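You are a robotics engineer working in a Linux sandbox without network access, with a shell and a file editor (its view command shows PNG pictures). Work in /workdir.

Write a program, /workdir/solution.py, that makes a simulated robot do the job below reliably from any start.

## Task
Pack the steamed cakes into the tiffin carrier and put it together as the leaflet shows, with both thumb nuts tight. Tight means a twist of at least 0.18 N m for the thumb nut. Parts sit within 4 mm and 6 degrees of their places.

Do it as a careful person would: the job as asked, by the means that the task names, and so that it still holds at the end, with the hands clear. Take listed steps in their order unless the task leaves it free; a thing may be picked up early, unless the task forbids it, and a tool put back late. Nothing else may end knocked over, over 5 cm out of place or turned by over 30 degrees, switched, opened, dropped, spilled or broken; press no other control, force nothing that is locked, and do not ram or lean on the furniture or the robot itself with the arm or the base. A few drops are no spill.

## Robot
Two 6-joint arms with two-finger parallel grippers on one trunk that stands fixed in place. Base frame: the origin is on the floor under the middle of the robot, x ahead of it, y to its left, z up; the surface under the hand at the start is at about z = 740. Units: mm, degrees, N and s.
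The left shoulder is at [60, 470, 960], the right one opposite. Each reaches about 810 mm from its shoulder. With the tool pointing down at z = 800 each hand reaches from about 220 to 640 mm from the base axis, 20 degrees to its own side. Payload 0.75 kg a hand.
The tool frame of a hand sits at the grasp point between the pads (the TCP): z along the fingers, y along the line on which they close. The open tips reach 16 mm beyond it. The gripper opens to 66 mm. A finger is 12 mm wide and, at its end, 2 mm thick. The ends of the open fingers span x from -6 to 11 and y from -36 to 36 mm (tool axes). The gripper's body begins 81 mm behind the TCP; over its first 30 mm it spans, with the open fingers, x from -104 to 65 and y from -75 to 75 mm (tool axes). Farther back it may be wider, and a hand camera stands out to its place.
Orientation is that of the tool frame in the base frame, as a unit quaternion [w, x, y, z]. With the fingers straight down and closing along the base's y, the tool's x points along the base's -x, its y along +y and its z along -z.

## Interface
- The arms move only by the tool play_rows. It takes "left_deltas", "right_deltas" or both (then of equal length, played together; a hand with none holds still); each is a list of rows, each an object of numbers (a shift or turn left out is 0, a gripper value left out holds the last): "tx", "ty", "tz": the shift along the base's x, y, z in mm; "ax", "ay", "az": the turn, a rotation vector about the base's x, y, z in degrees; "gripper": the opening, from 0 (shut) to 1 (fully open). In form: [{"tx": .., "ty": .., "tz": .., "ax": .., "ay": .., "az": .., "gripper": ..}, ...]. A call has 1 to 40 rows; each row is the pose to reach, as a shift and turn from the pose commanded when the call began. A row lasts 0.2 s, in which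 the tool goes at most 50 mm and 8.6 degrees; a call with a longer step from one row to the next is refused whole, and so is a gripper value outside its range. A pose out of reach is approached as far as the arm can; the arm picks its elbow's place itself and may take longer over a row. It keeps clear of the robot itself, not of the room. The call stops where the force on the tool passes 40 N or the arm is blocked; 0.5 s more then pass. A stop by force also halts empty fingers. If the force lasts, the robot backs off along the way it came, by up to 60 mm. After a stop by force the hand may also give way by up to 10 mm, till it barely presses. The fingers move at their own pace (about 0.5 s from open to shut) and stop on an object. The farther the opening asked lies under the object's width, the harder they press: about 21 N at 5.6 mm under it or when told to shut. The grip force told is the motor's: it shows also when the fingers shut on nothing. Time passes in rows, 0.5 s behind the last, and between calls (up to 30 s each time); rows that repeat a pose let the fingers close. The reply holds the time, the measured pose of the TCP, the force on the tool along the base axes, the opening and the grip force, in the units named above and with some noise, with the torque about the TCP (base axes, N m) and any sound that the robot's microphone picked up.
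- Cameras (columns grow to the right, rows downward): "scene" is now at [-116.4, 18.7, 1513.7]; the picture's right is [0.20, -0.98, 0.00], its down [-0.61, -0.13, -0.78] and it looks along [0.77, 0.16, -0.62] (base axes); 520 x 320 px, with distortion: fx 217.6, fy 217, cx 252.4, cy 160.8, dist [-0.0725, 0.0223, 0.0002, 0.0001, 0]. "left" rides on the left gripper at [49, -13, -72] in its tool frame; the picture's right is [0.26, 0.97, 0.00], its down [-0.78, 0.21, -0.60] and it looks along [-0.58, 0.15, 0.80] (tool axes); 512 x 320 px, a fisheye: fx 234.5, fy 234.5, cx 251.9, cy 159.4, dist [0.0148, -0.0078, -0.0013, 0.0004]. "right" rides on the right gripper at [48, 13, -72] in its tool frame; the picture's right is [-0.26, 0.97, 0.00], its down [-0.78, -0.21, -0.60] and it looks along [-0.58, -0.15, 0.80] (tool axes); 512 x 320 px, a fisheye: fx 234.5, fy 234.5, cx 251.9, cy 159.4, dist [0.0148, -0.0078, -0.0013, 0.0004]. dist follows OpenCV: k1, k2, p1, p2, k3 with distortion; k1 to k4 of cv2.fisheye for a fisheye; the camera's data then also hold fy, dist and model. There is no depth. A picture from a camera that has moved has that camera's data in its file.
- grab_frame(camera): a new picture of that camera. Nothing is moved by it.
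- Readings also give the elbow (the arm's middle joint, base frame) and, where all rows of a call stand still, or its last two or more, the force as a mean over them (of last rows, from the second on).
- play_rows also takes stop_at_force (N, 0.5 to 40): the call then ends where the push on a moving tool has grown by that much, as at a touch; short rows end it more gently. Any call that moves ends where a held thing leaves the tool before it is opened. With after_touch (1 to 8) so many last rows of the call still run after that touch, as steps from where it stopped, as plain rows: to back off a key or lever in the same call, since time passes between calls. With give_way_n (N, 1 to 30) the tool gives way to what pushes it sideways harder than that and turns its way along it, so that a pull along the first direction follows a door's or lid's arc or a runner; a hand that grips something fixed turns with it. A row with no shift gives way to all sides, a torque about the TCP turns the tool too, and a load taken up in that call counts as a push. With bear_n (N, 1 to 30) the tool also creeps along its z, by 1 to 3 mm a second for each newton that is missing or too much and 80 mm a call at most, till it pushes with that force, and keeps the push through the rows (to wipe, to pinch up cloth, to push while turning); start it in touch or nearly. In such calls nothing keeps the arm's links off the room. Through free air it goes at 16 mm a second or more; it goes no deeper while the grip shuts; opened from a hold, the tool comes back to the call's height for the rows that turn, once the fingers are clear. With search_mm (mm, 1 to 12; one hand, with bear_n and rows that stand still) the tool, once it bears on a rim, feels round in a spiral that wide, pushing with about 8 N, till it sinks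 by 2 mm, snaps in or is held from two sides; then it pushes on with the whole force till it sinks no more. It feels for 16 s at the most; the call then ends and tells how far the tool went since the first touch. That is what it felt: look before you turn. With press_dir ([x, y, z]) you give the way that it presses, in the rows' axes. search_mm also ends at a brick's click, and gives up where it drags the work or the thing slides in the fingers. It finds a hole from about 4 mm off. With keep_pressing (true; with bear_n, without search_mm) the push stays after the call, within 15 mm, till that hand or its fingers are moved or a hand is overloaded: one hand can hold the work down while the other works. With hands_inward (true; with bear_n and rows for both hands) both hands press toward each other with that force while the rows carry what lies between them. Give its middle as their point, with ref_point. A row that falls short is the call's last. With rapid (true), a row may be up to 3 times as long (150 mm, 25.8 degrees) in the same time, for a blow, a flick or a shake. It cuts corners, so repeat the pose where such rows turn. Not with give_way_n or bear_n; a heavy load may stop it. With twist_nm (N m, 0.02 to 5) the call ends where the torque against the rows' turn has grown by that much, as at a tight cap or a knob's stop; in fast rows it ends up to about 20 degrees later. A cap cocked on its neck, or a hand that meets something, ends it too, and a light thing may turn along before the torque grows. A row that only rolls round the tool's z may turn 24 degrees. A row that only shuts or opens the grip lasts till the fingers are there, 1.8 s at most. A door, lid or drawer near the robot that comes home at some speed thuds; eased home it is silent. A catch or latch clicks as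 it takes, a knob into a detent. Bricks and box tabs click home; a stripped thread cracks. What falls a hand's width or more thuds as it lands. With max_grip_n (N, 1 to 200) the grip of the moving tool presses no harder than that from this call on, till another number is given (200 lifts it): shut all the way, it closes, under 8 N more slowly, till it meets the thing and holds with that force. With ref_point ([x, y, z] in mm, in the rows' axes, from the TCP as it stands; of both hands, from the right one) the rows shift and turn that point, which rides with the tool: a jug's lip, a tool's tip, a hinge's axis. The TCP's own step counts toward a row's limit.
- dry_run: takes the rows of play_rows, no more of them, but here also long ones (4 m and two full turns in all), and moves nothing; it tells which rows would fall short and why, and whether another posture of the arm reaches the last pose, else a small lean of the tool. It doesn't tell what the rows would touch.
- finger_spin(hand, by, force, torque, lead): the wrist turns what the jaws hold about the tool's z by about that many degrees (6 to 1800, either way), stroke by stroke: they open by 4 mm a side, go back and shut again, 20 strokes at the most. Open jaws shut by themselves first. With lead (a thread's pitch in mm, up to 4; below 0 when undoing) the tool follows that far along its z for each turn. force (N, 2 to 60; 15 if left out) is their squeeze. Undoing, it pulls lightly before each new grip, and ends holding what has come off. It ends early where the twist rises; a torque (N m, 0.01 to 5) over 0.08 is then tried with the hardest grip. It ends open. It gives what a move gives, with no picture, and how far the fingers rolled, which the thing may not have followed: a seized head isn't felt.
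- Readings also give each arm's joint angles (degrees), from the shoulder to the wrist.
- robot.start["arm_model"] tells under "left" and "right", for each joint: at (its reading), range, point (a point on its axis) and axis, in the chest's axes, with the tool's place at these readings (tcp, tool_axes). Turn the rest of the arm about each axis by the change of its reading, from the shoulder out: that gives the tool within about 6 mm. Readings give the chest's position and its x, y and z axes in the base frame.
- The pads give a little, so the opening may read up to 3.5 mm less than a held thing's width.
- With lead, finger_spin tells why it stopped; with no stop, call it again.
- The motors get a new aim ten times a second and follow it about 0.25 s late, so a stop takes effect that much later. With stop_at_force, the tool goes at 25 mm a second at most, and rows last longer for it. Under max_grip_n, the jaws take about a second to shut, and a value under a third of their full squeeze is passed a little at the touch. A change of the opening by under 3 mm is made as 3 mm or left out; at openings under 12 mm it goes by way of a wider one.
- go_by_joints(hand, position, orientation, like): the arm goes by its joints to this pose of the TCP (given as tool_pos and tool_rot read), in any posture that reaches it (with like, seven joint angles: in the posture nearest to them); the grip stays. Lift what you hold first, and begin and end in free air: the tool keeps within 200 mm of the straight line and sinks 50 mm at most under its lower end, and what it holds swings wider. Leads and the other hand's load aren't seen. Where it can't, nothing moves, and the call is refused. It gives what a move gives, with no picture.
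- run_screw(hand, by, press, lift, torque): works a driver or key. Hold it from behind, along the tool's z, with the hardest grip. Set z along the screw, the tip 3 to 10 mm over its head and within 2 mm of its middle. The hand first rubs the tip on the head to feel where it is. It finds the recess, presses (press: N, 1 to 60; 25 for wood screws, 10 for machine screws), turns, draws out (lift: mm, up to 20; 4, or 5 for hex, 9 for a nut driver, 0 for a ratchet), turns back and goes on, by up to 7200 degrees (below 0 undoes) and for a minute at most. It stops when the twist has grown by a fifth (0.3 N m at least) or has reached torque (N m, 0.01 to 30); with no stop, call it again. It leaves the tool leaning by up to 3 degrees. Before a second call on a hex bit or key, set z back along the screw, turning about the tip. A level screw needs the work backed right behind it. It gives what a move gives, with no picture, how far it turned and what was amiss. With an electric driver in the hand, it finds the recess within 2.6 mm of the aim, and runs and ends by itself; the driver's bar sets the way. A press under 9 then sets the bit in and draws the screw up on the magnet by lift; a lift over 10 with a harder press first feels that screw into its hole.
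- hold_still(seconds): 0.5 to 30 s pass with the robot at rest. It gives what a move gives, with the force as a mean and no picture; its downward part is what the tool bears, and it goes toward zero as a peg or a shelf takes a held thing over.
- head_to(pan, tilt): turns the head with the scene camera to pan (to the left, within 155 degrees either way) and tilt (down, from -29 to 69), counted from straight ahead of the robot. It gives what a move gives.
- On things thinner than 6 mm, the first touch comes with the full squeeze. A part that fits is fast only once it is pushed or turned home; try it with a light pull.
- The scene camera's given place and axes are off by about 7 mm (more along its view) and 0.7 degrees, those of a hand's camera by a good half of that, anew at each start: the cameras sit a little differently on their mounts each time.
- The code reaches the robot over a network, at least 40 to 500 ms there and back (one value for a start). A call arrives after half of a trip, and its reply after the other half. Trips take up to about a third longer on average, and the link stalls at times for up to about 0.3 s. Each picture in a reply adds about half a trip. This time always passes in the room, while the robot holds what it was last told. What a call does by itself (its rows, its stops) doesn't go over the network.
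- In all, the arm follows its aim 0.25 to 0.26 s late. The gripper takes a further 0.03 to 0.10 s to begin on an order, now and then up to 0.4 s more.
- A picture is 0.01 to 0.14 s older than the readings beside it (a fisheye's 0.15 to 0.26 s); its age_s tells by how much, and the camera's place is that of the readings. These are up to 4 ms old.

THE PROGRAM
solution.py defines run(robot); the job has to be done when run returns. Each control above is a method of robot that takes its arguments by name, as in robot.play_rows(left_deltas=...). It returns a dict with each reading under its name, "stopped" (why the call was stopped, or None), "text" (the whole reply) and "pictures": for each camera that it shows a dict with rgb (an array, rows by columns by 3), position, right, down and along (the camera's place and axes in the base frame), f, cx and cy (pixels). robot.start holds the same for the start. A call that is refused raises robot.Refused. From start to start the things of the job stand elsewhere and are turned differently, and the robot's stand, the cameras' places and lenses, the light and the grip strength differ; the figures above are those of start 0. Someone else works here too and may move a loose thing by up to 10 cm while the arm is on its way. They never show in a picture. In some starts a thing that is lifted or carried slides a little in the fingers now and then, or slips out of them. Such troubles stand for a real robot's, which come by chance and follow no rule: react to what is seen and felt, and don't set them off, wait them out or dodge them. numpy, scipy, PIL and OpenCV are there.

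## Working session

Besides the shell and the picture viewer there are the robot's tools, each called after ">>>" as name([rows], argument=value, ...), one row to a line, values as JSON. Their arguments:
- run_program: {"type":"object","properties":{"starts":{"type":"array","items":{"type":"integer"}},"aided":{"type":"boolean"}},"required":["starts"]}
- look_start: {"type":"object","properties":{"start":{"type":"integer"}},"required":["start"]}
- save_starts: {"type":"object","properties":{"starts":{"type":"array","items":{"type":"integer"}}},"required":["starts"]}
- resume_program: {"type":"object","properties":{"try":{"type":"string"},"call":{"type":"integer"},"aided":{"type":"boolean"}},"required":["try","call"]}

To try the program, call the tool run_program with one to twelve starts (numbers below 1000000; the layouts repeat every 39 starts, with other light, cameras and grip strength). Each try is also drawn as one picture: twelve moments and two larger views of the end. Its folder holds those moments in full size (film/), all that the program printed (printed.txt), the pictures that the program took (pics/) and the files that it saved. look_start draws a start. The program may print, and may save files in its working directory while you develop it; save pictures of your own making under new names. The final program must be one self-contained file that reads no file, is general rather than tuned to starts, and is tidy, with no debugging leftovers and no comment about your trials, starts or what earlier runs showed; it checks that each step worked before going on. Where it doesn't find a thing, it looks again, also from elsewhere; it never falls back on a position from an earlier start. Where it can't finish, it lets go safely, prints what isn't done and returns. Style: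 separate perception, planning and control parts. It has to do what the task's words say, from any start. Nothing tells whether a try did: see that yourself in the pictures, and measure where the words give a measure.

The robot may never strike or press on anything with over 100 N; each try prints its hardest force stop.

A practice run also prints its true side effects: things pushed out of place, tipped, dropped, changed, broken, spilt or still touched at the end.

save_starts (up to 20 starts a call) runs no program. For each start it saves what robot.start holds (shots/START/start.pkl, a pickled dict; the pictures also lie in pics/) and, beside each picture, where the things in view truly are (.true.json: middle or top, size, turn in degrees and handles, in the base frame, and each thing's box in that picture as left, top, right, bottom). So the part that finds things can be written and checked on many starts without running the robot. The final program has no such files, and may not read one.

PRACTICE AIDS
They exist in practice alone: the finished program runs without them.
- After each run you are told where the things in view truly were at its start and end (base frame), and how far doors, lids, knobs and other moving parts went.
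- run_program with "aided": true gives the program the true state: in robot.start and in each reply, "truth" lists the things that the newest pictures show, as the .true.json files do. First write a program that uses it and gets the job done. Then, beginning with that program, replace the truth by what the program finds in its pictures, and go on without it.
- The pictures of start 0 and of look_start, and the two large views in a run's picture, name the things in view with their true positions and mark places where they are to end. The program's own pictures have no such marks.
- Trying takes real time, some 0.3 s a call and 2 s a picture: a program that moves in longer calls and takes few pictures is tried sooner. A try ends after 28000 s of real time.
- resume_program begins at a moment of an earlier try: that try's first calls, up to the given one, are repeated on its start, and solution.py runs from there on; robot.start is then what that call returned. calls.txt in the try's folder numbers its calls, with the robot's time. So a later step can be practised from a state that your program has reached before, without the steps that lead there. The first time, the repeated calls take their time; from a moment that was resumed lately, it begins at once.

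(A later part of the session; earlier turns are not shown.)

```bash
cd /workdir; cat src/i_skills.py
```

```text
class Hands:
    """The skills: looking for things, taking them, setting them down, and turning the nuts."""

    def __init__(self, rig, scene, planner):
        self.rig, self.scene, self.planner, self.belief = rig, scene, planner, rig.belief

    def go(self, arm, target, gap=None):
        """Takes a clear way to a pose, after the other arm has made room."""
        other = self.rig.other(arm)
        if abs(other.pose[1, 3] - target[1, 3]) < 330 or abs(other.pose[1, 3]) < 330 and other.pose[2, 3] < 970:
            self.rest(other)
        self.travel(arm, target, gap)

    def travel(self, arm, target, gap=None):
        if arm.held is not None and self.scene.on_rods(arm.held):
            self.withdraw(arm, BOARD_Z + ROD_TOP + 12 - arm.held.place[2])
        way = clear_way(self.scene, arm, target, max(gap or 0, arm.gap))
        if way is None:
            raise Trouble(f"there is no clear way for the {arm.name} arm")
        arm.follow(way, gap)

    def rest(self, arm):
        if arm.miss(self.planner.rest_pose(arm)) > 40:
            self.travel(arm, self.planner.rest_pose(arm))

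    def view(self, point, *focus, height=985, arms=None, whim=0.0):
        """Looks at a point from above; tells whether the things in focus showed."""
        arm, at = self.planner.viewpoint(point, height, arms, whim)
        if arm is None:
            return False
        self.go(arm, at)
        return self.scene.look(arm, *focus)

    def survey(self):
        """Looks the board over with both hands."""
        for arm, places in zip(self.rig.arms, ((-70, -310), (130, 340))):
            for x in places:
                self.view(apply(self.scene.board.pose, (x, 0, 0)), height=1000, arms=[arm])

    def search(self, thing):
        """Looks from more and more places until the thing is found, first where it last was."""
        grid = itertools.product((-450, -300, -150, 0, 150, 300, 450), (-110, 100), [0])
        points, last = apply(self.scene.board.pose, list(grid)), thing.place
        if last.any():
            below = np.r_[last[:2], BOARD_Z]
            points = [last if last[2] < BOARD_Z + ROD_TOP else below, below, *sorted(points, key=lambda point: norm(point - last))]
        for whim, arms in ((1, [arm for arm in self.rig.arms if arm.held is None]), (5, self.rig.arms)):
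            for point in points:
                if not thing.found:
                    self.view(point, whim=whim, arms=arms)
        if not thing.found:
            raise Hopeless(f"a {thing.kind} is nowhere to be seen")

    def take(self, arm, thing, grasp, opening):
        """Grips a thing with the tool at that pose in its frame; tells False if it was not as planned for."""
        grip, planned = GRIPS[thing.family], steady_pose(thing) @ grasp
        self.go(arm, planned @ BACK_OFF, opening)
        self.belief.loosen(thing, thing.spread(1.5, yaw=1) if thing.parent is None else thing.spread(0.3))
        if not self.scene.inspect(arm, thing):
            self.scene.forget(thing)
            raise Trouble(f"the {thing.kind} is not where it was")
        target = steady_pose(thing) @ grasp
        change = step_between(planned, target)
        if norm(change[:3]) > 14 or norm(change[3:]) > 9:
            return False
        arm.follow(np.concatenate([glide(arm.pose, target @ pose((0, 0, -30)), 0.5),
                                   glide(target @ pose((0, 0, -30)), target, 0.4)]))
        arm.settle(target, 1.8)
        arm.grip(0, grip.force)
        if not grip.least < arm.gap < grip.most:
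            arm.grip(opening)
            arm.move(arm.pose @ BACK_OFF, 0.5)
            raise Trouble(f"the fingers missed the {thing.kind}")
        thing.askew = thing.family == "nut" and tilt_of(thing.pose) > 5
        if thing.small:
            thing.local = pose(thing.local[:3, 3], thing.local @ inverse(thing.pose) @ target @ inverse(self.unspun(grasp)))
        else:
            slant = np.degrees(np.arctan(grasp[2, 1] / grasp[2, 2]))
            thing.local = thing.local @ grasp @ pose(rotation=about(0, slant)) @ inverse(grasp)
        self.belief.attach(thing, arm.hand)
        self.belief.loosen(thing, thing.spread(1.2, 1.2, 2, 2))
        arm.held = thing
        return True

    @staticmethod
    def unspun(grasp):
        """The same grasp of a round thing, in a frame whose y runs along the closing of the fingers."""
        return pose(rotation=about(2, 90 - bearing(grasp[:3, 1]))) @ grasp

    def pick(self, transfer, thing):
        arm = transfer.arm
        if self.take(arm, thing, transfer.grasp, transfer.opening):
            arm.move(raised(arm.pose, LIFT), 0.5)
            self.check_hold(arm)

    def check_hold(self, arm, *others):
        """Makes sure by feel and by eye that the thing is still in the fingers, and finds how it sits there."""
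        thing = arm.held
        if arm.gap < GRIPS[thing.family].least:
            raise Trouble(f"the {thing.kind} slipped out")
        self.belief.loosen(thing, thing.spread(0.2, 0.2, 0.3, 0.3))
        self.scene.look(arm, *others, thing)
        for other in others:
            if self.scene.belied(other):
                self.scene.forget(other)
                raise Trouble(f"the {other.kind} is not where it was")

    def aim(self, arm, goal, height):
        """The tool pose that puts the held thing that high over a goal."""
        return raised(goal, height) @ inverse(arm.held.local)

    def release(self, arm, parent=None):
        thing, at = arm.held, arm.pose
        self.belief.attach(thing, parent)
        arm.held = None
        arm.grip(GRIPS[thing.family].release)
        arm.settle(at, 3.5, tries=1)

    def withdraw(self, arm, height):
        arm.move(raised(arm.pose, height), 0.5)

    def set_down(self, transfer, thing):
        """Parks the held thing on the board."""
        arm, goal = transfer.arm, transfer.goal
        self.go(arm, self.aim(arm, goal, LIFT))
        self.check_hold(arm)
        if not np.isfinite(strain(arm, self.aim(arm, goal, 0))) or arm.miss(self.aim(arm, goal, LIFT)) > 25:
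            return
        arm.move(self.aim(arm, goal, 5), 0.4)
        arm.move(self.aim(arm, goal, 0.5), 0.15, free=False)
        self.release(arm)
        lying = tilt_of(goal) > 45
        at = thing.pose if lying else flat_pose(*thing.place[:2], BOARD_Z, yaw_of(thing.pose))
        self.belief.put(thing, at, thing.spread(4, 2, 10) if lying else thing.spread(3, yaw=2))
        if not lying:
            thing.rests.append(pose(thing.place) if thing.small else at)
        self.withdraw(arm, 45)
        if not self.scene.inspect(arm, thing):
            self.scene.forget(thing)

    def fit(self, transfer, thing):
        """Brings the held thing to its seat and lets go."""
        arm, seat = transfer.arm, transfer.seat
        local = inverse(seat.parent.pose) @ transfer.goal
        entry, hover = entry_height(thing, seat), hover_height(thing, seat)

        def aim(height):
            return self.aim(arm, seat.parent.pose @ local, height)

        def look_at(height):
            self.check_hold(arm, self.scene.frame)
            return arm.miss(aim(height)) < 20 and np.isfinite(strain(arm, aim(height)))

        self.go(arm, aim(hover))
        if not look_at(hover):
            return
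        if thing.family == "cake":
            arm.move(aim(entry + 6), 0.5)
            if not look_at(entry + 6):
                return
            arm.move(aim(12), 0.4)
            look_at(12)
            arm.settle(aim(12), 1.5)
            arm.move(aim(1), 0.15, free=False)
        else:
            arm.follow(np.concatenate([glide(arm.pose, aim(hover - 5), 0.5), glide(aim(hover - 5), aim(entry + 7), 0.4)]))
            self.thread(arm, aim, entry, look_at)
        self.release(arm, seat.parent)
        if thing.family == "nut":
            self.belief.put(thing, raised(local, entry - 6), thing.spread(0.2, 2), seat.parent)
        else:
            self.belief.put(thing, local, thing.spread(2, 1.5, 4) if thing.small else thing.spread(1.2, 2.5, 2, 0.7), seat.parent)
        self.withdraw(arm, 40)

    def thread(self, arm, aim, entry, look_at):
        """Lowers the held thing down the rods. It may catch on their tips and at the ends of their threads."""
        thing, height, catches, bias = arm.held, entry + 7, 0, np.zeros(3)
        holes = [(side * SPAN * (not thing.small), 0, 0) for side in SIDES]
        stages = [entry - 5.5] if thing.small else [entry - 8, max(entry - (ROD_TOP - THREAD_END) - 8, -1), -1]
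        (allowed, circle), afresh = (3, 1.7) if thing.small else (4.5, 2.5), True
        while stages:
            goal = stages[0]
            if afresh:
                if not look_at(height):
                    raise Trouble(f"the {thing.kind} shifted in the fingers")
                arm.settle(shifted(aim(height - 2), bias), 0.9)
            if height - goal < 26:
                arm.stir(shifted(aim(goal), bias), circle + 0.5 * (catches % 3))
            else:
                arm.move(aim(goal), 0.25, free=False)
            if not thing.small:     # a catch swings a large part in the fingers
                self.belief.loosen(thing, carry_matrix(thing.local[:3, 3])[:, 3:] * [0.7, 2, 0.5])
            look_at(goal)
            wanted = aim(goal) @ thing.local
            behind = (apply(thing.pose, holes) - apply(wanted, holes))[:, 2].max()
            afresh = behind > allowed
            catches += afresh
            if catches > (6 if thing.small else 4):
                thing.askew = True
                raise Trouble(f"the {thing.kind} does not go down the rods")
            if afresh:
                height, bias = goal + behind + 7, np.clip(0.5 * (bias + wanted[:3, 3] - thing.place), -2.5, 2.5) * [1, 1, 0]
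                self.withdraw(arm, aim(height)[2, 3] - arm.pose[2, 3])
            else:
                height, stages = goal, [stage for stage in stages if stage < goal]

    def haul(self, pan, site):
        """Slides the frame to a site by the pan that sits on it."""
        arm, frame = self.rig.left, self.scene.frame
        grasp = self.planner.haul_grasp(pan, site)
        if grasp is None:
            raise Trouble("the frame is out of reach")
        local = pan.local
        if not self.take(arm, pan, grasp, GRIPS["pan"].opening):
            return
        try:
            for _ in range(6):
                step = step_between(frame.pose, site)
                length = max(norm(step[:3]) / 80, norm(step[3:]) / 20)
                if length < 0.1:
                    break
                self.slide(arm, local, moved(frame.pose, step / max(length, 1)))
            arm.move(self.aim(arm, frame.pose @ local, 0), 0.15, free=False)
        finally:
            self.release(arm, frame)
            self.belief.put(pan, local, pan.spread(1.2, 1, 1.5, 0.7), frame)
            self.withdraw(arm, 40)
        self.scene.look(arm, frame, pan)

    def slide(self, arm, local, goal):
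        """One stretch of a haul, with the pan held just over its place on the frame."""
        frame = self.scene.frame
        way = raised(glide(frame.pose, goal, 0.3), 2.5) @ local @ inverse(arm.held.local)
        self.belief.attach(frame, arm.hand)
        try:
            arm.follow(way, free=False)
        finally:
            self.belief.put(frame, flat_pose(*frame.place[:2], BOARD_Z, yaw_of(frame.pose)), frame.spread(3, yaw=3))
        self.check_hold(arm, frame)

    def recover(self):
        """After a trouble: notes what has left the fingers, and opens those again."""
        for arm in self.rig.arms:
            thing = arm.held
            if thing is not None:
                arm.grip(0, GRIPS[thing.family].force)
                if arm.gap < GRIPS[thing.family].least:
                    arm.held = None
                    self.scene.forget(thing)
                    arm.grip(GRIPS[thing.family].release)

    def leave(self, arm):
        """Sets down whatever the hand still holds, and takes it out of the way."""
        for _ in range(3):
            with contextlib.suppress(*self.rig.troubles):
                self.recover()
                transfer = arm.held and self.planner.transfer(arm.held)
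                if transfer:
                    self.set_down(transfer, arm.held)
                if arm.held is None:
                    self.rest(arm)
                    return


class Nutting:
    """Turning a thumb nut that sits on its rod. The hand stays in one place, so that the carrier does too."""

    SNUG, TIGHT = 0.12, 0.18    # N m
    SQUEEZE = 28

    def __init__(self, hands, nut, seat):
        self.hands, self.scene, self.belief, self.arm = hands, hands.scene, hands.belief, hands.rig.left
        self.nut, self.seat, self.grip = nut, seat, GRIPS["nut"]

    def __enter__(self):
        self.hands.go(self.arm, raised(self.hands.planner.stroke_middle(self.nut, self.seat), 35), self.grip.opening)
        self.watch()
        if self.scene.belied(self.nut):
            self.scene.forget(self.nut)
            raise Trouble("the nut is not on its rod")
        self.arm.move(self.middle, 0.4)
        self.centre(1.0)
        self.arm.grip(self.grip.release)
        return self

    def __exit__(self, *trouble):
        self.arm.settle(self.middle, 5, tries=1)
        self.hands.withdraw(self.arm, 45)

    @property
    def middle(self):
        return self.hands.planner.stroke_middle(self.nut, self.seat, self.arm.pose)

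    @property
    def height(self):
        return self.nut.local[2, 3] - self.seat.local[2, 3]

    def watch(self, turned=0.0):
        """Finds the carrier and the nut again; the carrier may have turned along by so much."""
        frame, nut = self.scene.frame, self.nut
        self.belief.loosen(self.arm.hand, [0.5, 0.5, 0, 0, 0, 1])
        self.belief.loosen(frame, frame.spread(1.5, yaw=1))
        self.belief.loosen(frame, carry_matrix(frame.place - nut.place)[:, 5:] * turned / 5)
        self.belief.put(nut, raised(self.seat.local, np.clip(self.height, 0, 10)), nut.spread(0.7, 1.2), frame)
        self.scene.look(self.arm, frame, nut)
        if self.scene.belied(frame):
            raise Trouble("the carrier is not where it was")

    def centre(self, within, turned=0.0):
        self.watch(turned)
        if norm(step_between(self.arm.pose, self.middle)[:3] * [1, 1, 0.7]) > within:
            self.arm.settle(self.middle, 1.2)

    def stroke(self, angle, step, twist):
        """Turns back, grips the nut, turns it and lets go.

        Tells how far the hand turned, whether the twist stopped it, and whether it was pushed aside.
        """
        arm = self.arm
        arm.roll((arm.joints_for(self.middle)[5] - arm.aim[5]) * arm.chain.sign[5] - angle / 2)
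        arm.grip(0, self.SQUEEZE)
        gripped, start = self.grip.least < arm.gap < self.grip.most, arm.pose
        stopped = arm.roll(angle, step, twist_nm=twist) if gripped else None
        arm.grip(self.grip.release)
        if not gripped:
            raise Trouble("the fingers missed the nut")
        change = step_between(start, arm.pose)
        return norm(change[3:]), "torque" in (stopped or ""), norm(change[:2]) > 3.5

    def run_down(self):
        """Quick strokes until the nut bears on the handle; tells whether it did so from the start."""
        for count in range(1, 61):
            turned, stopped, aside = self.stroke(STROKE, 23, self.SNUG)
            stopped = stopped and turned < STROKE - 12
            if stopped or aside or count % 5 == 0:
                self.centre(3)
                if self.height < (4.5 if stopped else 2 if aside else -np.inf):
                    return count == 1
        raise Trouble("the nut does not run down")

    def tighten(self):
        """Slow strokes until the twist has stopped two; where the fingers slip before that, less is asked."""
        margin = 0.12
        for _ in range(5):
            stops = 0
            for _ in range(7):
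                turned, stopped, _ = self.stroke(50, 2.5, self.TIGHT + margin)
                self.centre(2.5, turned)
                stops += stopped
                if stops == 2:
                    return
            if self.run_down():
                margin /= 1.6
        raise Trouble("the nut does not get tight")


# ======================================================================================
# The job
# ======================================================================================

def is_seated(thing, seat):
    """Whether a cake stands in its ring, a nut is on its rod, or both holes of a larger part are down on the rods."""
    local = inverse(seat.parent.pose @ seat.local) @ thing.pose
    if thing.small:
        return norm(local[:3, 3] * [1, 1, thing.family == "cake" or 0.25]) < 3.5 and tilt_of(local) < 5.5
    offsets = np.abs(apply(local, [(side * SPAN, 0, 0) for side in SIDES])) - (SPAN, 0, 0)
    return (np.abs(offsets) < (6, 6, 3.5)).all() and tilt_of(local) < 5.5


class Job:
    """The steps of the leaflet, each checked before the next."""

    TIME_LIMIT = 4000

    def __init__(self, robot):
        self.rig = Rig(robot)
        self.scene = Scene(self.rig)
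        self.planner = Planner(self.scene)
        self.hands = Hands(self.rig, self.scene, self.planner)
        self.fitted = []

    def steps(self):
        """What is to be done, in words and as a function."""
        frame, scene = self.scene.frame, self.scene
        yield "find the things", self.find_things
        for pan, cake in zip(PANS, CAKES):
            yield f"put the {pan} on the frame", functools.partial(self.install, pan, Seat(frame, pose(LEVELS[pan] * UP)))
            tray = next(thing for thing in scene.stock if thing.kind == pan)
            if pan == PANS[0]:
                yield "bring the frame within reach", functools.partial(self.bring_near, tray)
            for side in SIDES:
                seat = Seat(tray, pose((side * SEAT, 0, PLATE)))
                yield f"put a {cake} in the {pan}", functools.partial(self.install, cake, seat)
        for kind in ("cover", "handle"):
            yield f"put the {kind} on", functools.partial(self.install, kind, Seat(frame, pose(LEVELS[kind] * UP)))
        seats = [Seat(frame, pose((side * SPAN, 0, LEVELS["nut"]))) for side in SIDES]
        for seat in seats:
            yield "screw a thumb nut on", functools.partial(self.install, "nut", seat)
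        yield "tighten the thumb nuts", functools.partial(self.tighten, seats)

    def find_things(self):
        start = self.rig.robot.start
        picture = start["pictures"]["scene"]
        for pan in (10, 30, -10, 0):
            if self.scene.find_board(picture):
                break
            self.rig.call("head_to", pan=pan, tilt=45)
            picture = self.rig.picture("scene")
        else:
            raise Trouble("the work board is nowhere to be seen")
        for arm in self.rig.arms:
            self.scene.find_mount(arm, start["pictures"][arm.name])
        for arm in self.rig.arms:
            self.scene.look(arm, picture=start["pictures"][arm.name])
        self.hands.survey()
        self.find_missing()
        frame = self.scene.frame
        if not self.hands.view(frame.place, frame, arms=[self.rig.left]):
            self.scene.forget(frame)

    def find_missing(self):
        for thing in self.scene.missing:
            self.hands.search(thing)

    def persist(self, attempt, tries):
        """Repeats an attempt until it tells that the step is done."""
        last = "too many tries"
        for _ in range(tries):
            if self.rig.time > self.TIME_LIMIT:
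                raise Hopeless("time is up")
            try:
                self.find_missing()
                if attempt():
                    return
            except self.rig.troubles as trouble:
                if str(trouble) != last:
                    print(f"Trying again: {trouble}.")
                last = str(trouble)
                self.hands.recover()
        raise Trouble(last)

    def advance(self, thing, seat=None, keep_out=np.zeros((0, 2))):
        """Picks the thing up, or puts it down if it is in hand."""
        try:
            transfer = self.planner.transfer(thing, seat, keep_out)
            if transfer is None:
                self.hands.view(thing.place, thing, whim=5)
                raise Trouble(f"no hand can move the {thing.kind}")
            if transfer.arm.held is None:
                self.hands.pick(transfer, thing)
            elif transfer.seat is None:
                self.hands.set_down(transfer, thing)
            else:
                self.hands.fit(transfer, thing)
        except Trouble:
            thing.failures += 1
            raise

    def install(self, kind, seat):
        """Gets a thing of that kind into a seat: the one in hand, or else the one nearest to the fitting arm."""
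        def attempt():
            thing = min((thing for thing in self.scene.stock if thing.kind == kind and thing not in self.fitted),
                        key=lambda thing: (thing.parent is None, norm(thing.place - apply(seat.parent.pose, seat.local[:3, 3])) > 40,
                                           norm(thing.place - self.rig.left.chain.shoulder)))
            if thing.parent is None and is_seated(thing, seat):
                self.rig.belief.attach(thing, seat.parent)
            elif thing.parent is not seat.parent:
                self.advance(thing, seat)
                return False
            elif kind != "nut":
                self.check_seat(thing, seat)
            if kind == "nut":
                with Nutting(self.hands, thing, seat) as nutting:
                    nutting.run_down()
            self.fitted.append(thing)
            return True

        self.persist(attempt, 30)

    def check_seat(self, thing, seat):
        frame, arm = self.scene.frame, self.rig.left
        self.scene.look(arm, frame, thing)
        if not self.scene.shows(thing):
            self.hands.view(thing.place, frame, thing, arms=[arm])
        shown = self.scene.shows(thing)
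        if shown and is_seated(thing, seat):
            return
        if shown and not thing.small:
            self.rig.belief.attach(thing, None)
        else:
            self.scene.forget(thing)
        raise Trouble(f"the {thing.kind} does not sit right")

    def tighten(self, seats):
        """Tightens the nuts by turns, since each changes the load on the other."""
        def attempt(nut, seat):
            with Nutting(self.hands, nut, seat) as nutting:
                nutting.tighten()
            return True

        for k in (1, 0, 1):
            self.persist(functools.partial(attempt, self.fitted[k - 2], seats[k]), 4)

    def bring_near(self, pan):
        """Slides the frame to where the wrist can turn upright over both rods, clearing the way first."""
        fixed = []

        def attempt():
            held = [arm.held for arm in self.rig.arms if arm.held]
            if not held:
                self.site, self.blockers, self.ground = self.planner.site(fixed)
            if norm(step_between(self.scene.frame.pose, self.site)) < 1:
                return True
            for thing in held or self.blockers:
                if not held and self.planner.transfer(thing, keep_out=self.ground) is None:
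                    fixed.append(thing)
                else:
                    self.advance(thing, keep_out=self.ground)
                return False
            self.hands.haul(pan, self.site)
            fixed.clear()
            return False

        self.persist(attempt, 24)

    def finish(self):
        for arm in self.rig.arms:
            self.hands.leave(arm)


def run(robot):
    job = Job(robot)
    steps = list(job.steps())
    for index, (words, step) in enumerate(steps):
        try:
            step()
        except (Hopeless, *job.rig.troubles) as trouble:
            print(f"Stopped: {trouble}. Not done: " + "; ".join(words for words, _ in steps[index:]) + ".")
            break
    else:
        print("The carrier is packed and put together, and both thumb nuts are tight.")
    job.finish()
```

```bash
cd /workdir; cat src/g_plan.py
```

```text
# ======================================================================================
# Planning: grasps, free space, ways, and where to put things down
# ======================================================================================

DOWN = np.diag([-1.0, 1.0, -1.0])
BACK_OFF = pose((0, 0, -45))        # from a grasp to where the hand takes its last look
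LIFT = 30.0
NUT_GRASP_HEIGHT = 22.5
STROKE = 90.0                       # the open fingers would meet the handle in a longer one
MOST_LEAN = 56.0

Grip = namedtuple("Grip", "opening release least most force")
GRIPS = {"pan": Grip(30, 20, 1, 9, 200), "cover": Grip(46, 34, 15, 24, 200), "handle": Grip(42, 30, 11, 20, 200),
         "nut": Grip(46, 33, 21, 28, 200), "cake": Grip(60, 48, 29, 44, 4)}
Seat = namedtuple("Seat", "parent local")
Transfer = namedtuple("Transfer", "cost arm grasp opening goal seat")


def tool_turn(yaw, lean=0.0):
    """The tool pointing down with its camera side at yaw + 180; a lean swings its body to that side."""
    return about(2, yaw) @ about(1, -np.asarray(lean)) @ DOWN


def spun(count):
    """That many poses, turned evenly about z."""
    return pose(rotation=about(2, np.arange(count) * 360 / count))


def grasp_table(family):
    """Tool poses in a thing's own frame, and what each costs when the thing is to be fitted with it.

    Parts with lugs are best held so that the camera sees the holes.
    """
    def at(height, yaw, lean, depth=8, side=3):
        return pose(height * UP, tool_turn(yaw, lean)) @ pose((-side, 0, -depth))

    if family == "pan":
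        table = [(pose(PAN_WALL * heading(s * angle) + 42 * UP, tool_turn(s * (angle + 90), lean)),
                  ((angle - 38) / 20) ** 2 + ((lean + 33) / 11) ** 2 + 16 * (s < 0) if angle < 80 and -50 < lean < 0 else np.inf)
                 for s in SIDES for angle in (38, 55, 72, 90, 115, 142) for lean in (-54, -42, -30, -15, 0, 25)]
    elif family == "cover":
        table = [(at(15.5, yaw, lean), ((yaw - 90) / 35) ** 2 + ((lean + 15) / 25) ** 2)
                 for yaw in range(0, 180, 15) for lean in (-36, -24, -12, 0, 15, 30)]
    elif family == "handle":
        table = [(at(51, 0, lean), ((lean + 30) / 15) ** 2) for lean in (-42, -32, -22, -10, 0, 15, 30)]
    elif family == "nut":
        table = [(at(9.5, 0, lean, 12, 2 * (lean != 0)), np.inf if lean else 0) for lean in range(-135, 136, 9)]
    else:
        table = [(at(23, 0, lean), ((lean + 8) / 30) ** 2 if abs(lean) < 45 else np.inf) for lean in range(-132, 133, 11)]
    return tuple(np.array(column) for column in zip(*table))


GRASPS = {family: grasp_table(family) for family in GRIPS}


def steady_pose(thing):
    """The thing's pose; for a round one, without the turn about its own axis that no picture shows."""
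    return pose(thing.place, swing(UP, thing.pose[:3, 2])) if thing.small else thing.pose


def entry_height(thing, seat):
    """How far over its seat a thing meets the tips of the rods, or a cake the rim of its pan."""
    if thing.family == "cake":
        return PAN_HEIGHT - PLATE
    return ROD_TOP - seat.local[2, 3] - (PAN_HEIGHT - PLATE) * (thing.family == "pan")


def hover_height(thing, seat):
    """How far over its seat a thing is clear of the carrier."""
    return entry_height(thing, seat) + (PAN_HEIGHT + 10 if thing.family == "pan" else 18)


@functools.lru_cache(maxsize=None)
def hand_points(name, gap):
    """Points on a hand in its tool frame, and how much room each needs besides."""
    fingers = gripper_solids(gap)
    near, far = skin_of(fingers, 4), skin_of(fingers, 9)
    side = -13 if name == "left" else 13
    body = skin_of([box((-25, 25), (-75, 75), (-111, -81), "robot"), box((-104, -25), (-25, 25), (-150, -100), "robot"),
                    box((25, 65), (side - 20, side + 20), (-111, -60), "robot")], 11)
    points = np.vstack([near[near[:, 2] > -14], far[far[:, 2] <= -14]])
    return np.vstack([points, body]), np.r_[np.zeros(len(points)), np.full(len(body), 4.0)]


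@functools.lru_cache(maxsize=None)
def coarse_skin(kind):
    return skin_of(SOLIDS[kind], 7)


class Space:
    """The free space over the table, leaving out one thing and what rides on it."""

    ENOUGH, LIMB = 24.0, 42.0
    TRUNK = 200.0, 828.0    # how far ahead and up the robot's own stand keeps its arms off

    def __init__(self, scene, ignored=None):
        self.to_board = inverse(scene.board.pose)
        others = [thing for thing in scene.things[2:] if not thing.rides_on(ignored)]
        self.points = np.vstack([apply(thing.pose, SKINS[thing.kind]) for thing in others] + [np.zeros((1, 3))])
        self.tree = cKDTree(self.points, balanced_tree=False, compact_nodes=False)

    def distance(self, points, within, floor=True):
        """From each point to the nearest thing, the leaflet behind the board, the robot's stand, or the floor."""
        x, y, z = np.moveaxis(apply(self.to_board, points), -1, 0)
        result = np.minimum(self.tree.query(points, distance_upper_bound=within)[0], within)
        result = np.minimum(result, np.maximum.reduce([195 - y, np.abs(x) - 340, z - 260]))
        result = np.minimum(result, (points[..., ::2] - self.TRUNK).max(-1))
        beside = np.maximum(np.abs(x) - BOARD_HALF[0], np.abs(y) - BOARD_HALF[1])
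        return np.minimum(result, 1.6 * (z + np.clip(beside - 3, 0, BOARD_Z - TABLE_Z))) if floor else result

    def room(self, arm, poses, gap, load=None):
        """The least clearance of the arm, and of the thing it holds, at each of these tool poses."""
        points, needs = hand_points(arm.name, round(gap))
        if load is not None:
            extra = apply(load.local, coarse_skin(load.kind))
            points, needs = np.vstack([points, extra]), np.r_[needs, np.zeros(len(extra))]
        _, elbow, wrist, tcp = arm.chain.links(arm.chain.joints(poses))
        limb = np.concatenate([np.linspace(elbow, wrist, 9), np.linspace(wrist, (wrist + 1.5 * tcp) / 2.5, 6)[:4]])
        return np.minimum((self.distance(apply(poses, points), self.ENOUGH + 4) - needs).min(-1),
                          self.distance(limb, self.ENOUGH + self.LIMB).min(0) - self.LIMB).clip(None, self.ENOUGH)


def crowding(room):
    """What it costs to work with so little clearance."""
    return 36 / room - 36 / Space.ENOUGH if room > 2 else 60 - 10 * room if room > -3 else np.inf


def strain(arm, poses):
    """What each tool pose costs for being near the ends of the joints' ranges; inf beyond them."""
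    joints = arm.joints_for(poses)
    slack = arm.chain.slack(joints)
    lean = 180 - tilt_of(poses)
    cost = 3 * (np.maximum(1 - slack / 20, 0) ** 2).sum(-1) + (joints[..., 3] / 70) ** 2 + (lean / 40) ** 4 + np.maximum(lean - 46, 0) / 2
    return np.where((slack.min(-1) < 0) | (lean > MOST_LEAN), np.inf, cost)


def approach_strain(arm, poses):
    return np.maximum.reduce([strain(arm, p) for p in (poses, poses @ BACK_OFF, raised(poses, LIFT))])


def column_strain(arm, poses, height):
    return np.maximum(strain(arm, poses), strain(arm, raised(poses, height)))


def onward_costs(arm, thing, spots, seat):
    """What it would cost at least to fit the thing from each of these poses, if nothing stood in the way."""
    (grasps, costs), spins = GRASPS[thing.family], spun(12 if thing.small else 2)
    if seat is not None:
        costs = costs + column_strain(arm, seat.parent.pose @ seat.local @ spins @ grasps[:, None], hover_height(thing, seat)).min(1)
    usable = np.isfinite(costs)
    return (approach_strain(arm, spots[:, None, None] @ (spins[:, None] @ grasps[usable])) + costs[usable]).min((1, 2), initial=np.inf)


def travel(arm, poses):
    """A small cost for the time that it takes to get to each pose."""
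    return np.abs((arm.joints_for(poses) - arm.linkage.joints) * [2, 2, 2, 1, 1, 1]).max(-1) / 200


def cheapest(bounds, extra, patience=150):
    """The least sum of a bound and its extra cost, and its index; extras are worked out only as needed."""
    best = np.inf, None
    for count, flat in enumerate(np.argsort(bounds, axis=None)[:10 * patience]):
        index = np.unravel_index(flat, bounds.shape)
        if bounds[index] >= best[0] or count > patience and best[1] is not None:
            break
        cost = bounds[index] + extra(*index)
        if cost < best[0]:
            best = cost, index
    return best


def easing(length):
    """The shares of a move done after each row, for one that would take so many rows at full speed."""
    count = int(length) + (3 if length > 1 else 1)
    speeds = np.minimum(np.minimum(np.arange(count), np.arange(count)[::-1]) + 0.6, 1.3) if count > 4 else np.ones(count)
    return np.cumsum(speeds) / speeds.sum()


def glide(a, b, pace=1.0):
    """The poses of a straight move, one a row."""
    step = step_between(a, b)
    return np.array([moved(a, share * step) for share in easing(max(norm(step[:3]) / 36, norm(step[3:]) / 6.5) / pace)])


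def step_sizes(poses):
    """The shift and the turn from each pose to the next."""
    cosine = ((poses[1:, :3, :3] * poses[:-1, :3, :3]).sum((1, 2)) - 1) / 2
    return norm(np.diff(poses[:, :3, 3], axis=0), axis=1), np.degrees(np.arccos(np.clip(cosine, -1, 1)))


def detour(chain, ends, height, swerve):
    """Joint angles along a way between two poses: up to a height, over and down, swerving most at its middle."""
    def leg(end):
        rise = max(height - end[2, 3], 0)
        shares = np.linspace(0, 1, int(np.ceil((rise + norm(swerve)) / 15)) + 1)[:, None]
        return np.unwrap(chain.joints(shifted(end, shares * rise * UP + 0.4 * shares ** 3 * swerve)), period=360, axis=0)

    up, down = map(leg, ends)
    middle = (up[-1] + down[-1]) / 2
    bump = wrap(chain.joints(shifted(chain.tool(middle), 0.6 * swerve)) - middle) if norm(swerve) else np.zeros(6)
    count = int(((np.abs(up[-1] - down[-1]) + 3 * np.abs(bump)) / [2, 2, 3, 5, 5, 8]).max()) + 2
    over = np.linspace(up[-1], down[-1], count) + np.outer(np.sin(np.linspace(0, np.pi, count)), bump)
    joints = np.vstack([up[:-1], over, down[-2::-1]])
    return joints.clip(np.minimum(chain.LOW, joints[[0, -1]].min(0)), np.maximum(chain.HIGH, joints[[0, -1]].max(0)))


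def clear_way(scene, arm, target, gap):
    """The poses, one a row, of the lowest way to the target that keeps clear of everything; None if there is none."""
    space, chain, ends = Space(scene, arm.held), arm.chain, np.array([arm.pose, target])
    heights = np.arange(np.clip(ends[:, 2, 3].min(), 1000 if scene.missing else 0, 1100), 1110, 30)
    swerves = np.array([(0, 0, 0), (-70, 0, 0), (-140, 0, 0), (-70, 0, 70), (-210, 0, 0), (-100, 100, 0), (-100, -100, 0)])
    best = -np.inf, None, None
    for swerve, height in itertools.product(swerves, heights):
        joints = detour(chain, ends, height, swerve)
        poses = chain.tool(joints)
        room, (shifts, turns) = space.room(arm, poses, gap, arm.held), step_sizes(poses)
        gone = np.r_[0, np.cumsum(shifts + turns)]
        wanted = np.minimum(np.minimum(room[0] + 0.08 * gone, room[-1] + 0.08 * (gone[-1] - gone)), 22) - 3
        spare = (room - wanted).min()
        if spare > best[0] + 0.5:
            speeds = np.clip(1.5 * np.minimum(room[1:], room[:-1]), 12, 36)
            best = spare, joints, np.r_[0, np.cumsum(np.maximum(shifts / speeds, turns / 6.5) + 1e-6)]
        if spare >= 0 or best[0] > -5 and height == heights[-1]:
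            break
    spare, joints, rows = best
    if spare < -12:
        return None
    return chain.tool(np.column_stack([np.interp(rows[-1] * easing(rows[-1]), rows, angles) for angles in joints.T]))


class Mover:
    """Weighs the ways in which one arm can take one thing, where it is or from another pose, and set it down."""

    def __init__(self, space, arm, thing, rng, origin=None):
        self.space, self.arm, self.thing, self.grip = space, arm, thing, GRIPS[thing.family]
        self.spins = spun(24 if thing.small else 2)
        self.holding = arm.held is thing and origin is None
        self.opening = self.grip.release + 4 if thing.place[2] > BOARD_Z + 10 and origin is None else self.grip.opening
        if self.holding:
            self.grasps = self.takes = inverse(thing.local)[None]
            self.fit_costs = self.take_costs = np.zeros(1)
            if thing.family in ("nut", "cake") and 180 - tilt_of(self.grasps[0]) > (4 if thing.family == "nut" else 52):
                self.fit_costs = np.full(1, np.inf)
        else:
            self.grasps, self.fit_costs = GRASPS[thing.family]
            self.take_costs, self.takes = self.weigh_takes(steady_pose(thing) if origin is None else origin, rng)

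    def weigh_takes(self, origin, rng):
        """For each grasp the cost of taking the thing, and the grasp as it is best turned.

        The handle and a pan may also be taken askew, since they swing into line as the fingers shut.
        A pan has to swing up, so the fingers point into it.
        """
        slants = {"handle": [0, -10, 10, -20, 20], "pan": [0, 12, 24]}.get(self.thing.family, [0])
        outward = np.where((self.grasps[:, :2, 1] * self.grasps[:, :2, 3]).sum(1) < 0, -1, 1)
        takes = self.spins[:, None] @ self.grasps[:, None, None] @ pose(rotation=about(0, np.outer(outward, slants)))[:, None]
        takes = takes.reshape(len(takes), -1, 4, 4)
        poses = origin @ takes
        slanting = (poses[..., 2, 1] / {"pan": 0.05, "handle": 0.13}.get(self.thing.family, 0.3)) ** 2
        bounds = approach_strain(self.arm, poses) + travel(self.arm, poses) + slanting
        bounds += rng.uniform(0, self.thing.failures, bounds.shape)

        def extra(at):
            return crowding(self.space.room(self.arm, np.array([at, at @ pose((0, 0, -22)), at @ BACK_OFF, raised(at, LIFT)]),
                                            self.opening).min())

        found = [cheapest(row, lambda k: extra(options[k]), 8) for row, options in zip(bounds, poses)]
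        return np.array([cost for cost, _ in found]), np.array([row[index or 0] for row, (_, index) in zip(takes, found)])

    def column_crowding(self, at, height):
        heights = np.linspace(0, height ** 0.5, 3 + int(height / 40)) ** 2
        return crowding(self.space.room(self.arm, raised(at, heights), self.grip.release).min())

    def seat_goals(self, seat):
        """The poses in which the thing sits right, and the tool's for each grasp and each of those."""
        goals = seat.parent.pose @ seat.local @ spun(36 if self.thing.small else 2)
        return goals, goals @ self.grasps[:, None]

    def fit(self, seat):
        """The best transfer straight to the seat."""
        goals, poses = self.seat_goals(seat)
        height = hover_height(self.thing, seat)
        bounds = (self.take_costs + self.fit_costs)[:, None] + column_strain(self.arm, poses, height)
        bounds += travel(self.arm, poses) * self.holding
        cost, index = cheapest(bounds, lambda g, k: self.column_crowding(poses[g, k], height), 300)
        return Transfer(cost, self.arm, self.takes[index[0]], self.opening, goals[index[1]], seat) if index else None

    def resting_poses(self):
        """Poses on a flat floor to let the thing go in, with their costs: a tipped thing may be left to rock or lie."""
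        tips = {0: 0.0}
        if self.thing.small and (tilt_of(self.thing.pose) > 38 or self.holding):
            lying = 80 if self.thing.family == "cake" else 90
            tips.update({s * tip: cost for s in SIDES for tip, cost in ((9, 1.5), (18, 5), (lying, 30))})
        poses = pose(rotation=about(1, np.array(list(tips))))
        points = apply(poses, SKINS[self.thing.kind])
        return shifted(poses, -points.mean(1) * [1, 1, 0] - points.min(1) * UP), np.array(list(tips.values()))

    def park(self, spots, spot_costs):
        """The best transfer to one of these upright poses on the board, and that pose's index."""
        rests, rest_costs = self.resting_poses()
        usable = np.flatnonzero(np.isfinite(self.take_costs))
        goals = (spots[:, None, None] @ (self.spins[::2 if self.thing.small else 1, None] @ rests)).reshape(-1, 4, 4)
        costs = (spot_costs[:, None, None] + np.zeros((len(goals) // len(spots) // len(rests), 1)) + rest_costs).ravel()
        poses = goals @ self.grasps[usable, None]
        bounds = self.take_costs[usable, None] + costs + column_strain(self.arm, poses, 2 * LIFT)
        bounds += travel(self.arm, poses) * self.holding
        cost, index = cheapest(bounds, lambda g, k: self.column_crowding(poses[g, k], 2 * LIFT))
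        if index is None:
            return None, None
        transfer = Transfer(cost, self.arm, self.takes[usable[index[0]]], self.opening, goals[index[1]], None)
        return transfer, index[1] * len(spots) // len(goals)


def free_spots(scene, space, thing, keep_out):
    """Upright poses on the board in which the thing would stand free, and a cost for near neighbours."""
    grid = np.array(list(itertools.product(np.arange(-410, 411, 10.0), np.arange(-150, 151, 10.0), [0])))
    places = apply(scene.board.pose, grid)
    taken = cKDTree(np.vstack([space.points[::3, :2], keep_out]))
    body = {"pan": 64, "cover": 64, "handle": 11, "cake": 22, "nut": 13}[thing.family]
    places = places[(taken.query(places[:, :2])[0] > body + 7) & (scene.inset(places) > min(body + 12, 50))]
    spots = pose(places[:, None], about(2, np.arange(0, 180, 180 if thing.small else 15))).reshape(-1, 4, 4)
    room = taken.query(spots[:, :2, 3])[0] - body
    if not thing.small:
        ends = apply(spots, [(s * x, 0, 0) for s in SIDES for x in (26, 52, 78)])
        room = np.minimum(room, taken.query(ends[..., :2])[0].min(1) - 14)
        room = np.where(scene.inset(ends).min(1) > (5 if thing.family == "handle" else -30), room, 0)
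    return spots[room > 7], 60 / room[room > 7]


def spot_marks(spots):
    """Points that lie the farther apart the more the upright poses differ."""
    return np.c_[spots[:, :2, 3], 25 * heading(2 * yaw_of(spots))]


class Planner:
    """Decides on the next transfer, on where the frame is to stand, and on where to look from."""

    def __init__(self, scene):
        self.scene, self.arms, self.fitter = scene, scene.rig.arms, scene.rig.left
        self.rng = np.random.default_rng(0)

    def transfer(self, thing, seat=None, keep_out=np.zeros((0, 2))):
        """The next transfer that gets a thing to its seat, by way of a spot on the board if need be.

        Without a seat, it gets the thing away from the keep_out points.
        """
        space = Space(self.scene, thing)
        holder = next((arm for arm in self.arms if arm.held is thing), None)
        movers = [Mover(space, arm, thing, self.rng) for arm in self.arms if holder in (None, arm)]
        direct = movers[0].fit(seat) if seat and movers[0].arm is self.fitter else None
        if direct and holder and thing.askew:
            direct = direct._replace(cost=direct.cost + 100)
        if direct and direct.cost < (30 if holder else 14):
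            return direct
        movers = [mover for mover in movers if np.isfinite(mover.take_costs).any()]
        spots, costs = free_spots(self.scene, space, thing, keep_out)
        costs = costs + norm(spots[:, :3, 3] - thing.place, axis=1) / 250 + 3
        for rest in thing.rests:
            costs += 8 * (norm(spot_marks(spots) - spot_marks(rest[None]), axis=1) < 25)
        for count in (30, 150) if len(spots) else ():
            options = [self.stopover(mover, spots[near], costs[near], seat)
                       for mover in movers for near in [self.shortlist(spots, costs, mover.arm, count)]]
            if any(options):
                return min(filter(None, options + [direct]), key=lambda option: option.cost)
        return direct

    def shortlist(self, spots, costs, arm, count):
        """The indices of some good spots, well apart, in reach of this arm and of the one that fits things."""
        for user in (arm, self.fitter):
            reach = norm(spots[:, :2, 3] - user.chain.shoulder[:2], axis=1)
            costs = costs + (np.maximum(reach - 540, 0) / 50) ** 2 + (np.maximum(330 - reach, 0) / 50) ** 2
        marks, chosen = spot_marks(spots), []
        while len(chosen) < count and np.isfinite(costs).any():
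            chosen.append(costs.argmin())
            costs = np.where(norm(marks - marks[chosen[-1]], axis=1) < 22, np.inf, costs)
        return chosen

    def stopover(self, mover, spots, costs, seat):
        """The best transfer to one of the spots, counting what it costs to go on from there."""
        detoured = 25 + np.abs(norm(spots[:, :2, 3] - self.fitter.chain.shoulder[:2], axis=1) - 450) / 10
        onward, checked = np.minimum(onward_costs(self.fitter, mover.thing, spots, seat), detoured), set()
        while True:
            option, k = mover.park(spots, costs + onward)
            if option is None or k in checked or len(checked) == 12:
                return option
            checked.add(k)
            fitter = Mover(mover.space, self.fitter, mover.thing, self.rng, spots[k])
            cost = getattr(fitter.fit(seat), "cost", np.inf) if seat else min(fitter.take_costs + fitter.fit_costs)
            onward[k] = np.clip(cost - 5, onward[k], detoured[k])

    def site(self, fixed):
        """Where the frame should stand for the fitting arm to turn both nuts.

        Gives that pose, the things in the way there (none of the fixed ones), and the ground it passes over.
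        """
        frame, shoulder = self.scene.frame, self.fitter.chain.shoulder
        steps = np.array(list(itertools.product(np.arange(-195, 61, 15), np.arange(-60, 391, 15), (0, -15, 15, -30, 30))))
        sites = pose(frame.place + steps * [1, 1, 0], about(2, yaw_of(frame.pose) + steps[:, 2]))
        reach = norm(apply(sites, [(s * SPAN, 0, 0) for s in SIDES])[..., :2] - shoulder[:2], axis=2)
        corners = apply(sites, list(itertools.product((-94, 94), (-67, 67), [0])))
        bounds = (np.maximum(reach.max(1) - 525, 0) / 10) ** 2 + (np.maximum(380 - reach.min(1), 0) / 20) ** 2
        bounds += (np.minimum(self.scene.inset(corners).min(1), 0) / 8) ** 2 + (np.minimum(sites[:, 1, 3] - 250, 0) / 40) ** 2
        bounds += 2 * steps.any(1) + norm(steps[:, :2], axis=1) / 120 + (steps[:, 2] / 15) ** 2
        loose = [thing for thing in self.scene.things[2:] if not thing.rides_on(frame)]
        trees = [cKDTree(apply(thing.pose, coarse_skin(thing.kind))[:, :2]) for thing in loose]
        sole = np.array(list(itertools.product(np.linspace(-94, 94, 17), np.linspace(-67, 67, 13), [0])))

        def passage(k):
            ground = apply(glide(frame.pose, sites[k]), sole).reshape(-1, 3)
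            fresh = ground[(np.abs(apply(inverse(frame.pose), ground)[:, :2]) > [97, 70]).any(1), :2]
            return ground[:, :2], [tree.query(fresh, distance_upper_bound=40)[0].min(initial=40) for tree in trees]

        def extra(k):
            return sum((np.inf if thing in fixed else 3 if thing.small else 5) if gap < 12 else 15 / gap - 15 / 40
                       for thing, gap in zip(loose, passage(k)[1]))

        _, index = cheapest(bounds, extra, 600)
        ground, gaps = passage(index)
        return sites[index], [thing for thing, gap in zip(loose, gaps) if gap < 12], ground

    def haul_grasp(self, pan, site):
        """The grasp of the pan on the frame with which the frame is best slid to the site, or None."""
        arm, space = self.fitter, Space(self.scene, pan)
        mover = Mover(space, arm, pan, self.rng)
        beside = Space(self.scene, self.scene.frame)
        poses = np.array([moved(self.scene.frame.pose, share * step_between(self.scene.frame.pose, site))
                          for share in np.linspace(0, 1, 6)]) @ pan.local @ mover.takes[:, None]
        bounds = mover.take_costs + column_strain(arm, poses, 40).max(1) + mover.fit_costs.clip(0, 3)
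        _, index = cheapest(bounds, lambda g: crowding(beside.room(arm, poses[g], GRIPS["pan"].release).min())
                            + mover.column_crowding(pan.pose @ mover.takes[g], 60))
        return None if index is None else mover.takes[index]

    def viewpoint(self, point, height, arms=None, whim=0.0):
        """An arm, and a pose at least that high from which its camera has the point in view."""
        space, best = Space(self.scene), (np.inf, None, None)
        turns = tool_turn(np.arange(0, 360, 20)[:, None, None], np.array([-25, -10, 5, 20])[:, None])
        sights = turns[..., :3, 2] * np.cos(np.radians([8, 22]))[:, None] - turns[..., :3, 0] * np.sin(np.radians([8, 22]))[:, None]
        for arm in arms or self.arms:
            mounts = turns @ arm.told_mount[:3, 3]
            distance = (height + mounts[..., 2] - point[2]) / -sights[..., 2]
            poses = pose(point - distance[..., None] * sights - mounts, turns)
            bounds = strain(arm, poses) + 2 * travel(arm, poses) + distance / 60 + self.rng.uniform(0, whim, distance.shape)
            cost, index = cheapest(bounds, lambda *k: 3 * crowding(space.room(arm, poses[k][None], arm.gap)[0]), 30)
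            if cost < best[0]:
                best = cost, arm, poses[index]
        return best[1:]

    def stroke_middle(self, nut, seat, near=None):
        """The tool's pose halfway through a stroke on a nut, with the fingers abreast of the handle.

        Of the two, it is the one nearer to a given pose, or else the one that shows the carrier if the wrist allows.
        """
        place = apply(seat.parent.pose, [*nut.local[:2, 3], seat.local[2, 3]])
        facing, averted = pose(place + NUT_GRASP_HEIGHT * UP, tool_turn(bearing(seat.parent.place - place) + np.array([0, 180])))
        if near is not None:
            return facing if near[:3, 0] @ facing[:3, 0] > 0 else averted
        return facing if abs(self.fitter.joints_for(facing)[5]) + STROKE / 2 < Chain.HIGH[5] - 10 else averted

    def rest_pose(self, arm):
        return pose(arm.chain.shoulder + [270, 0, 70], tool_turn(0))
```

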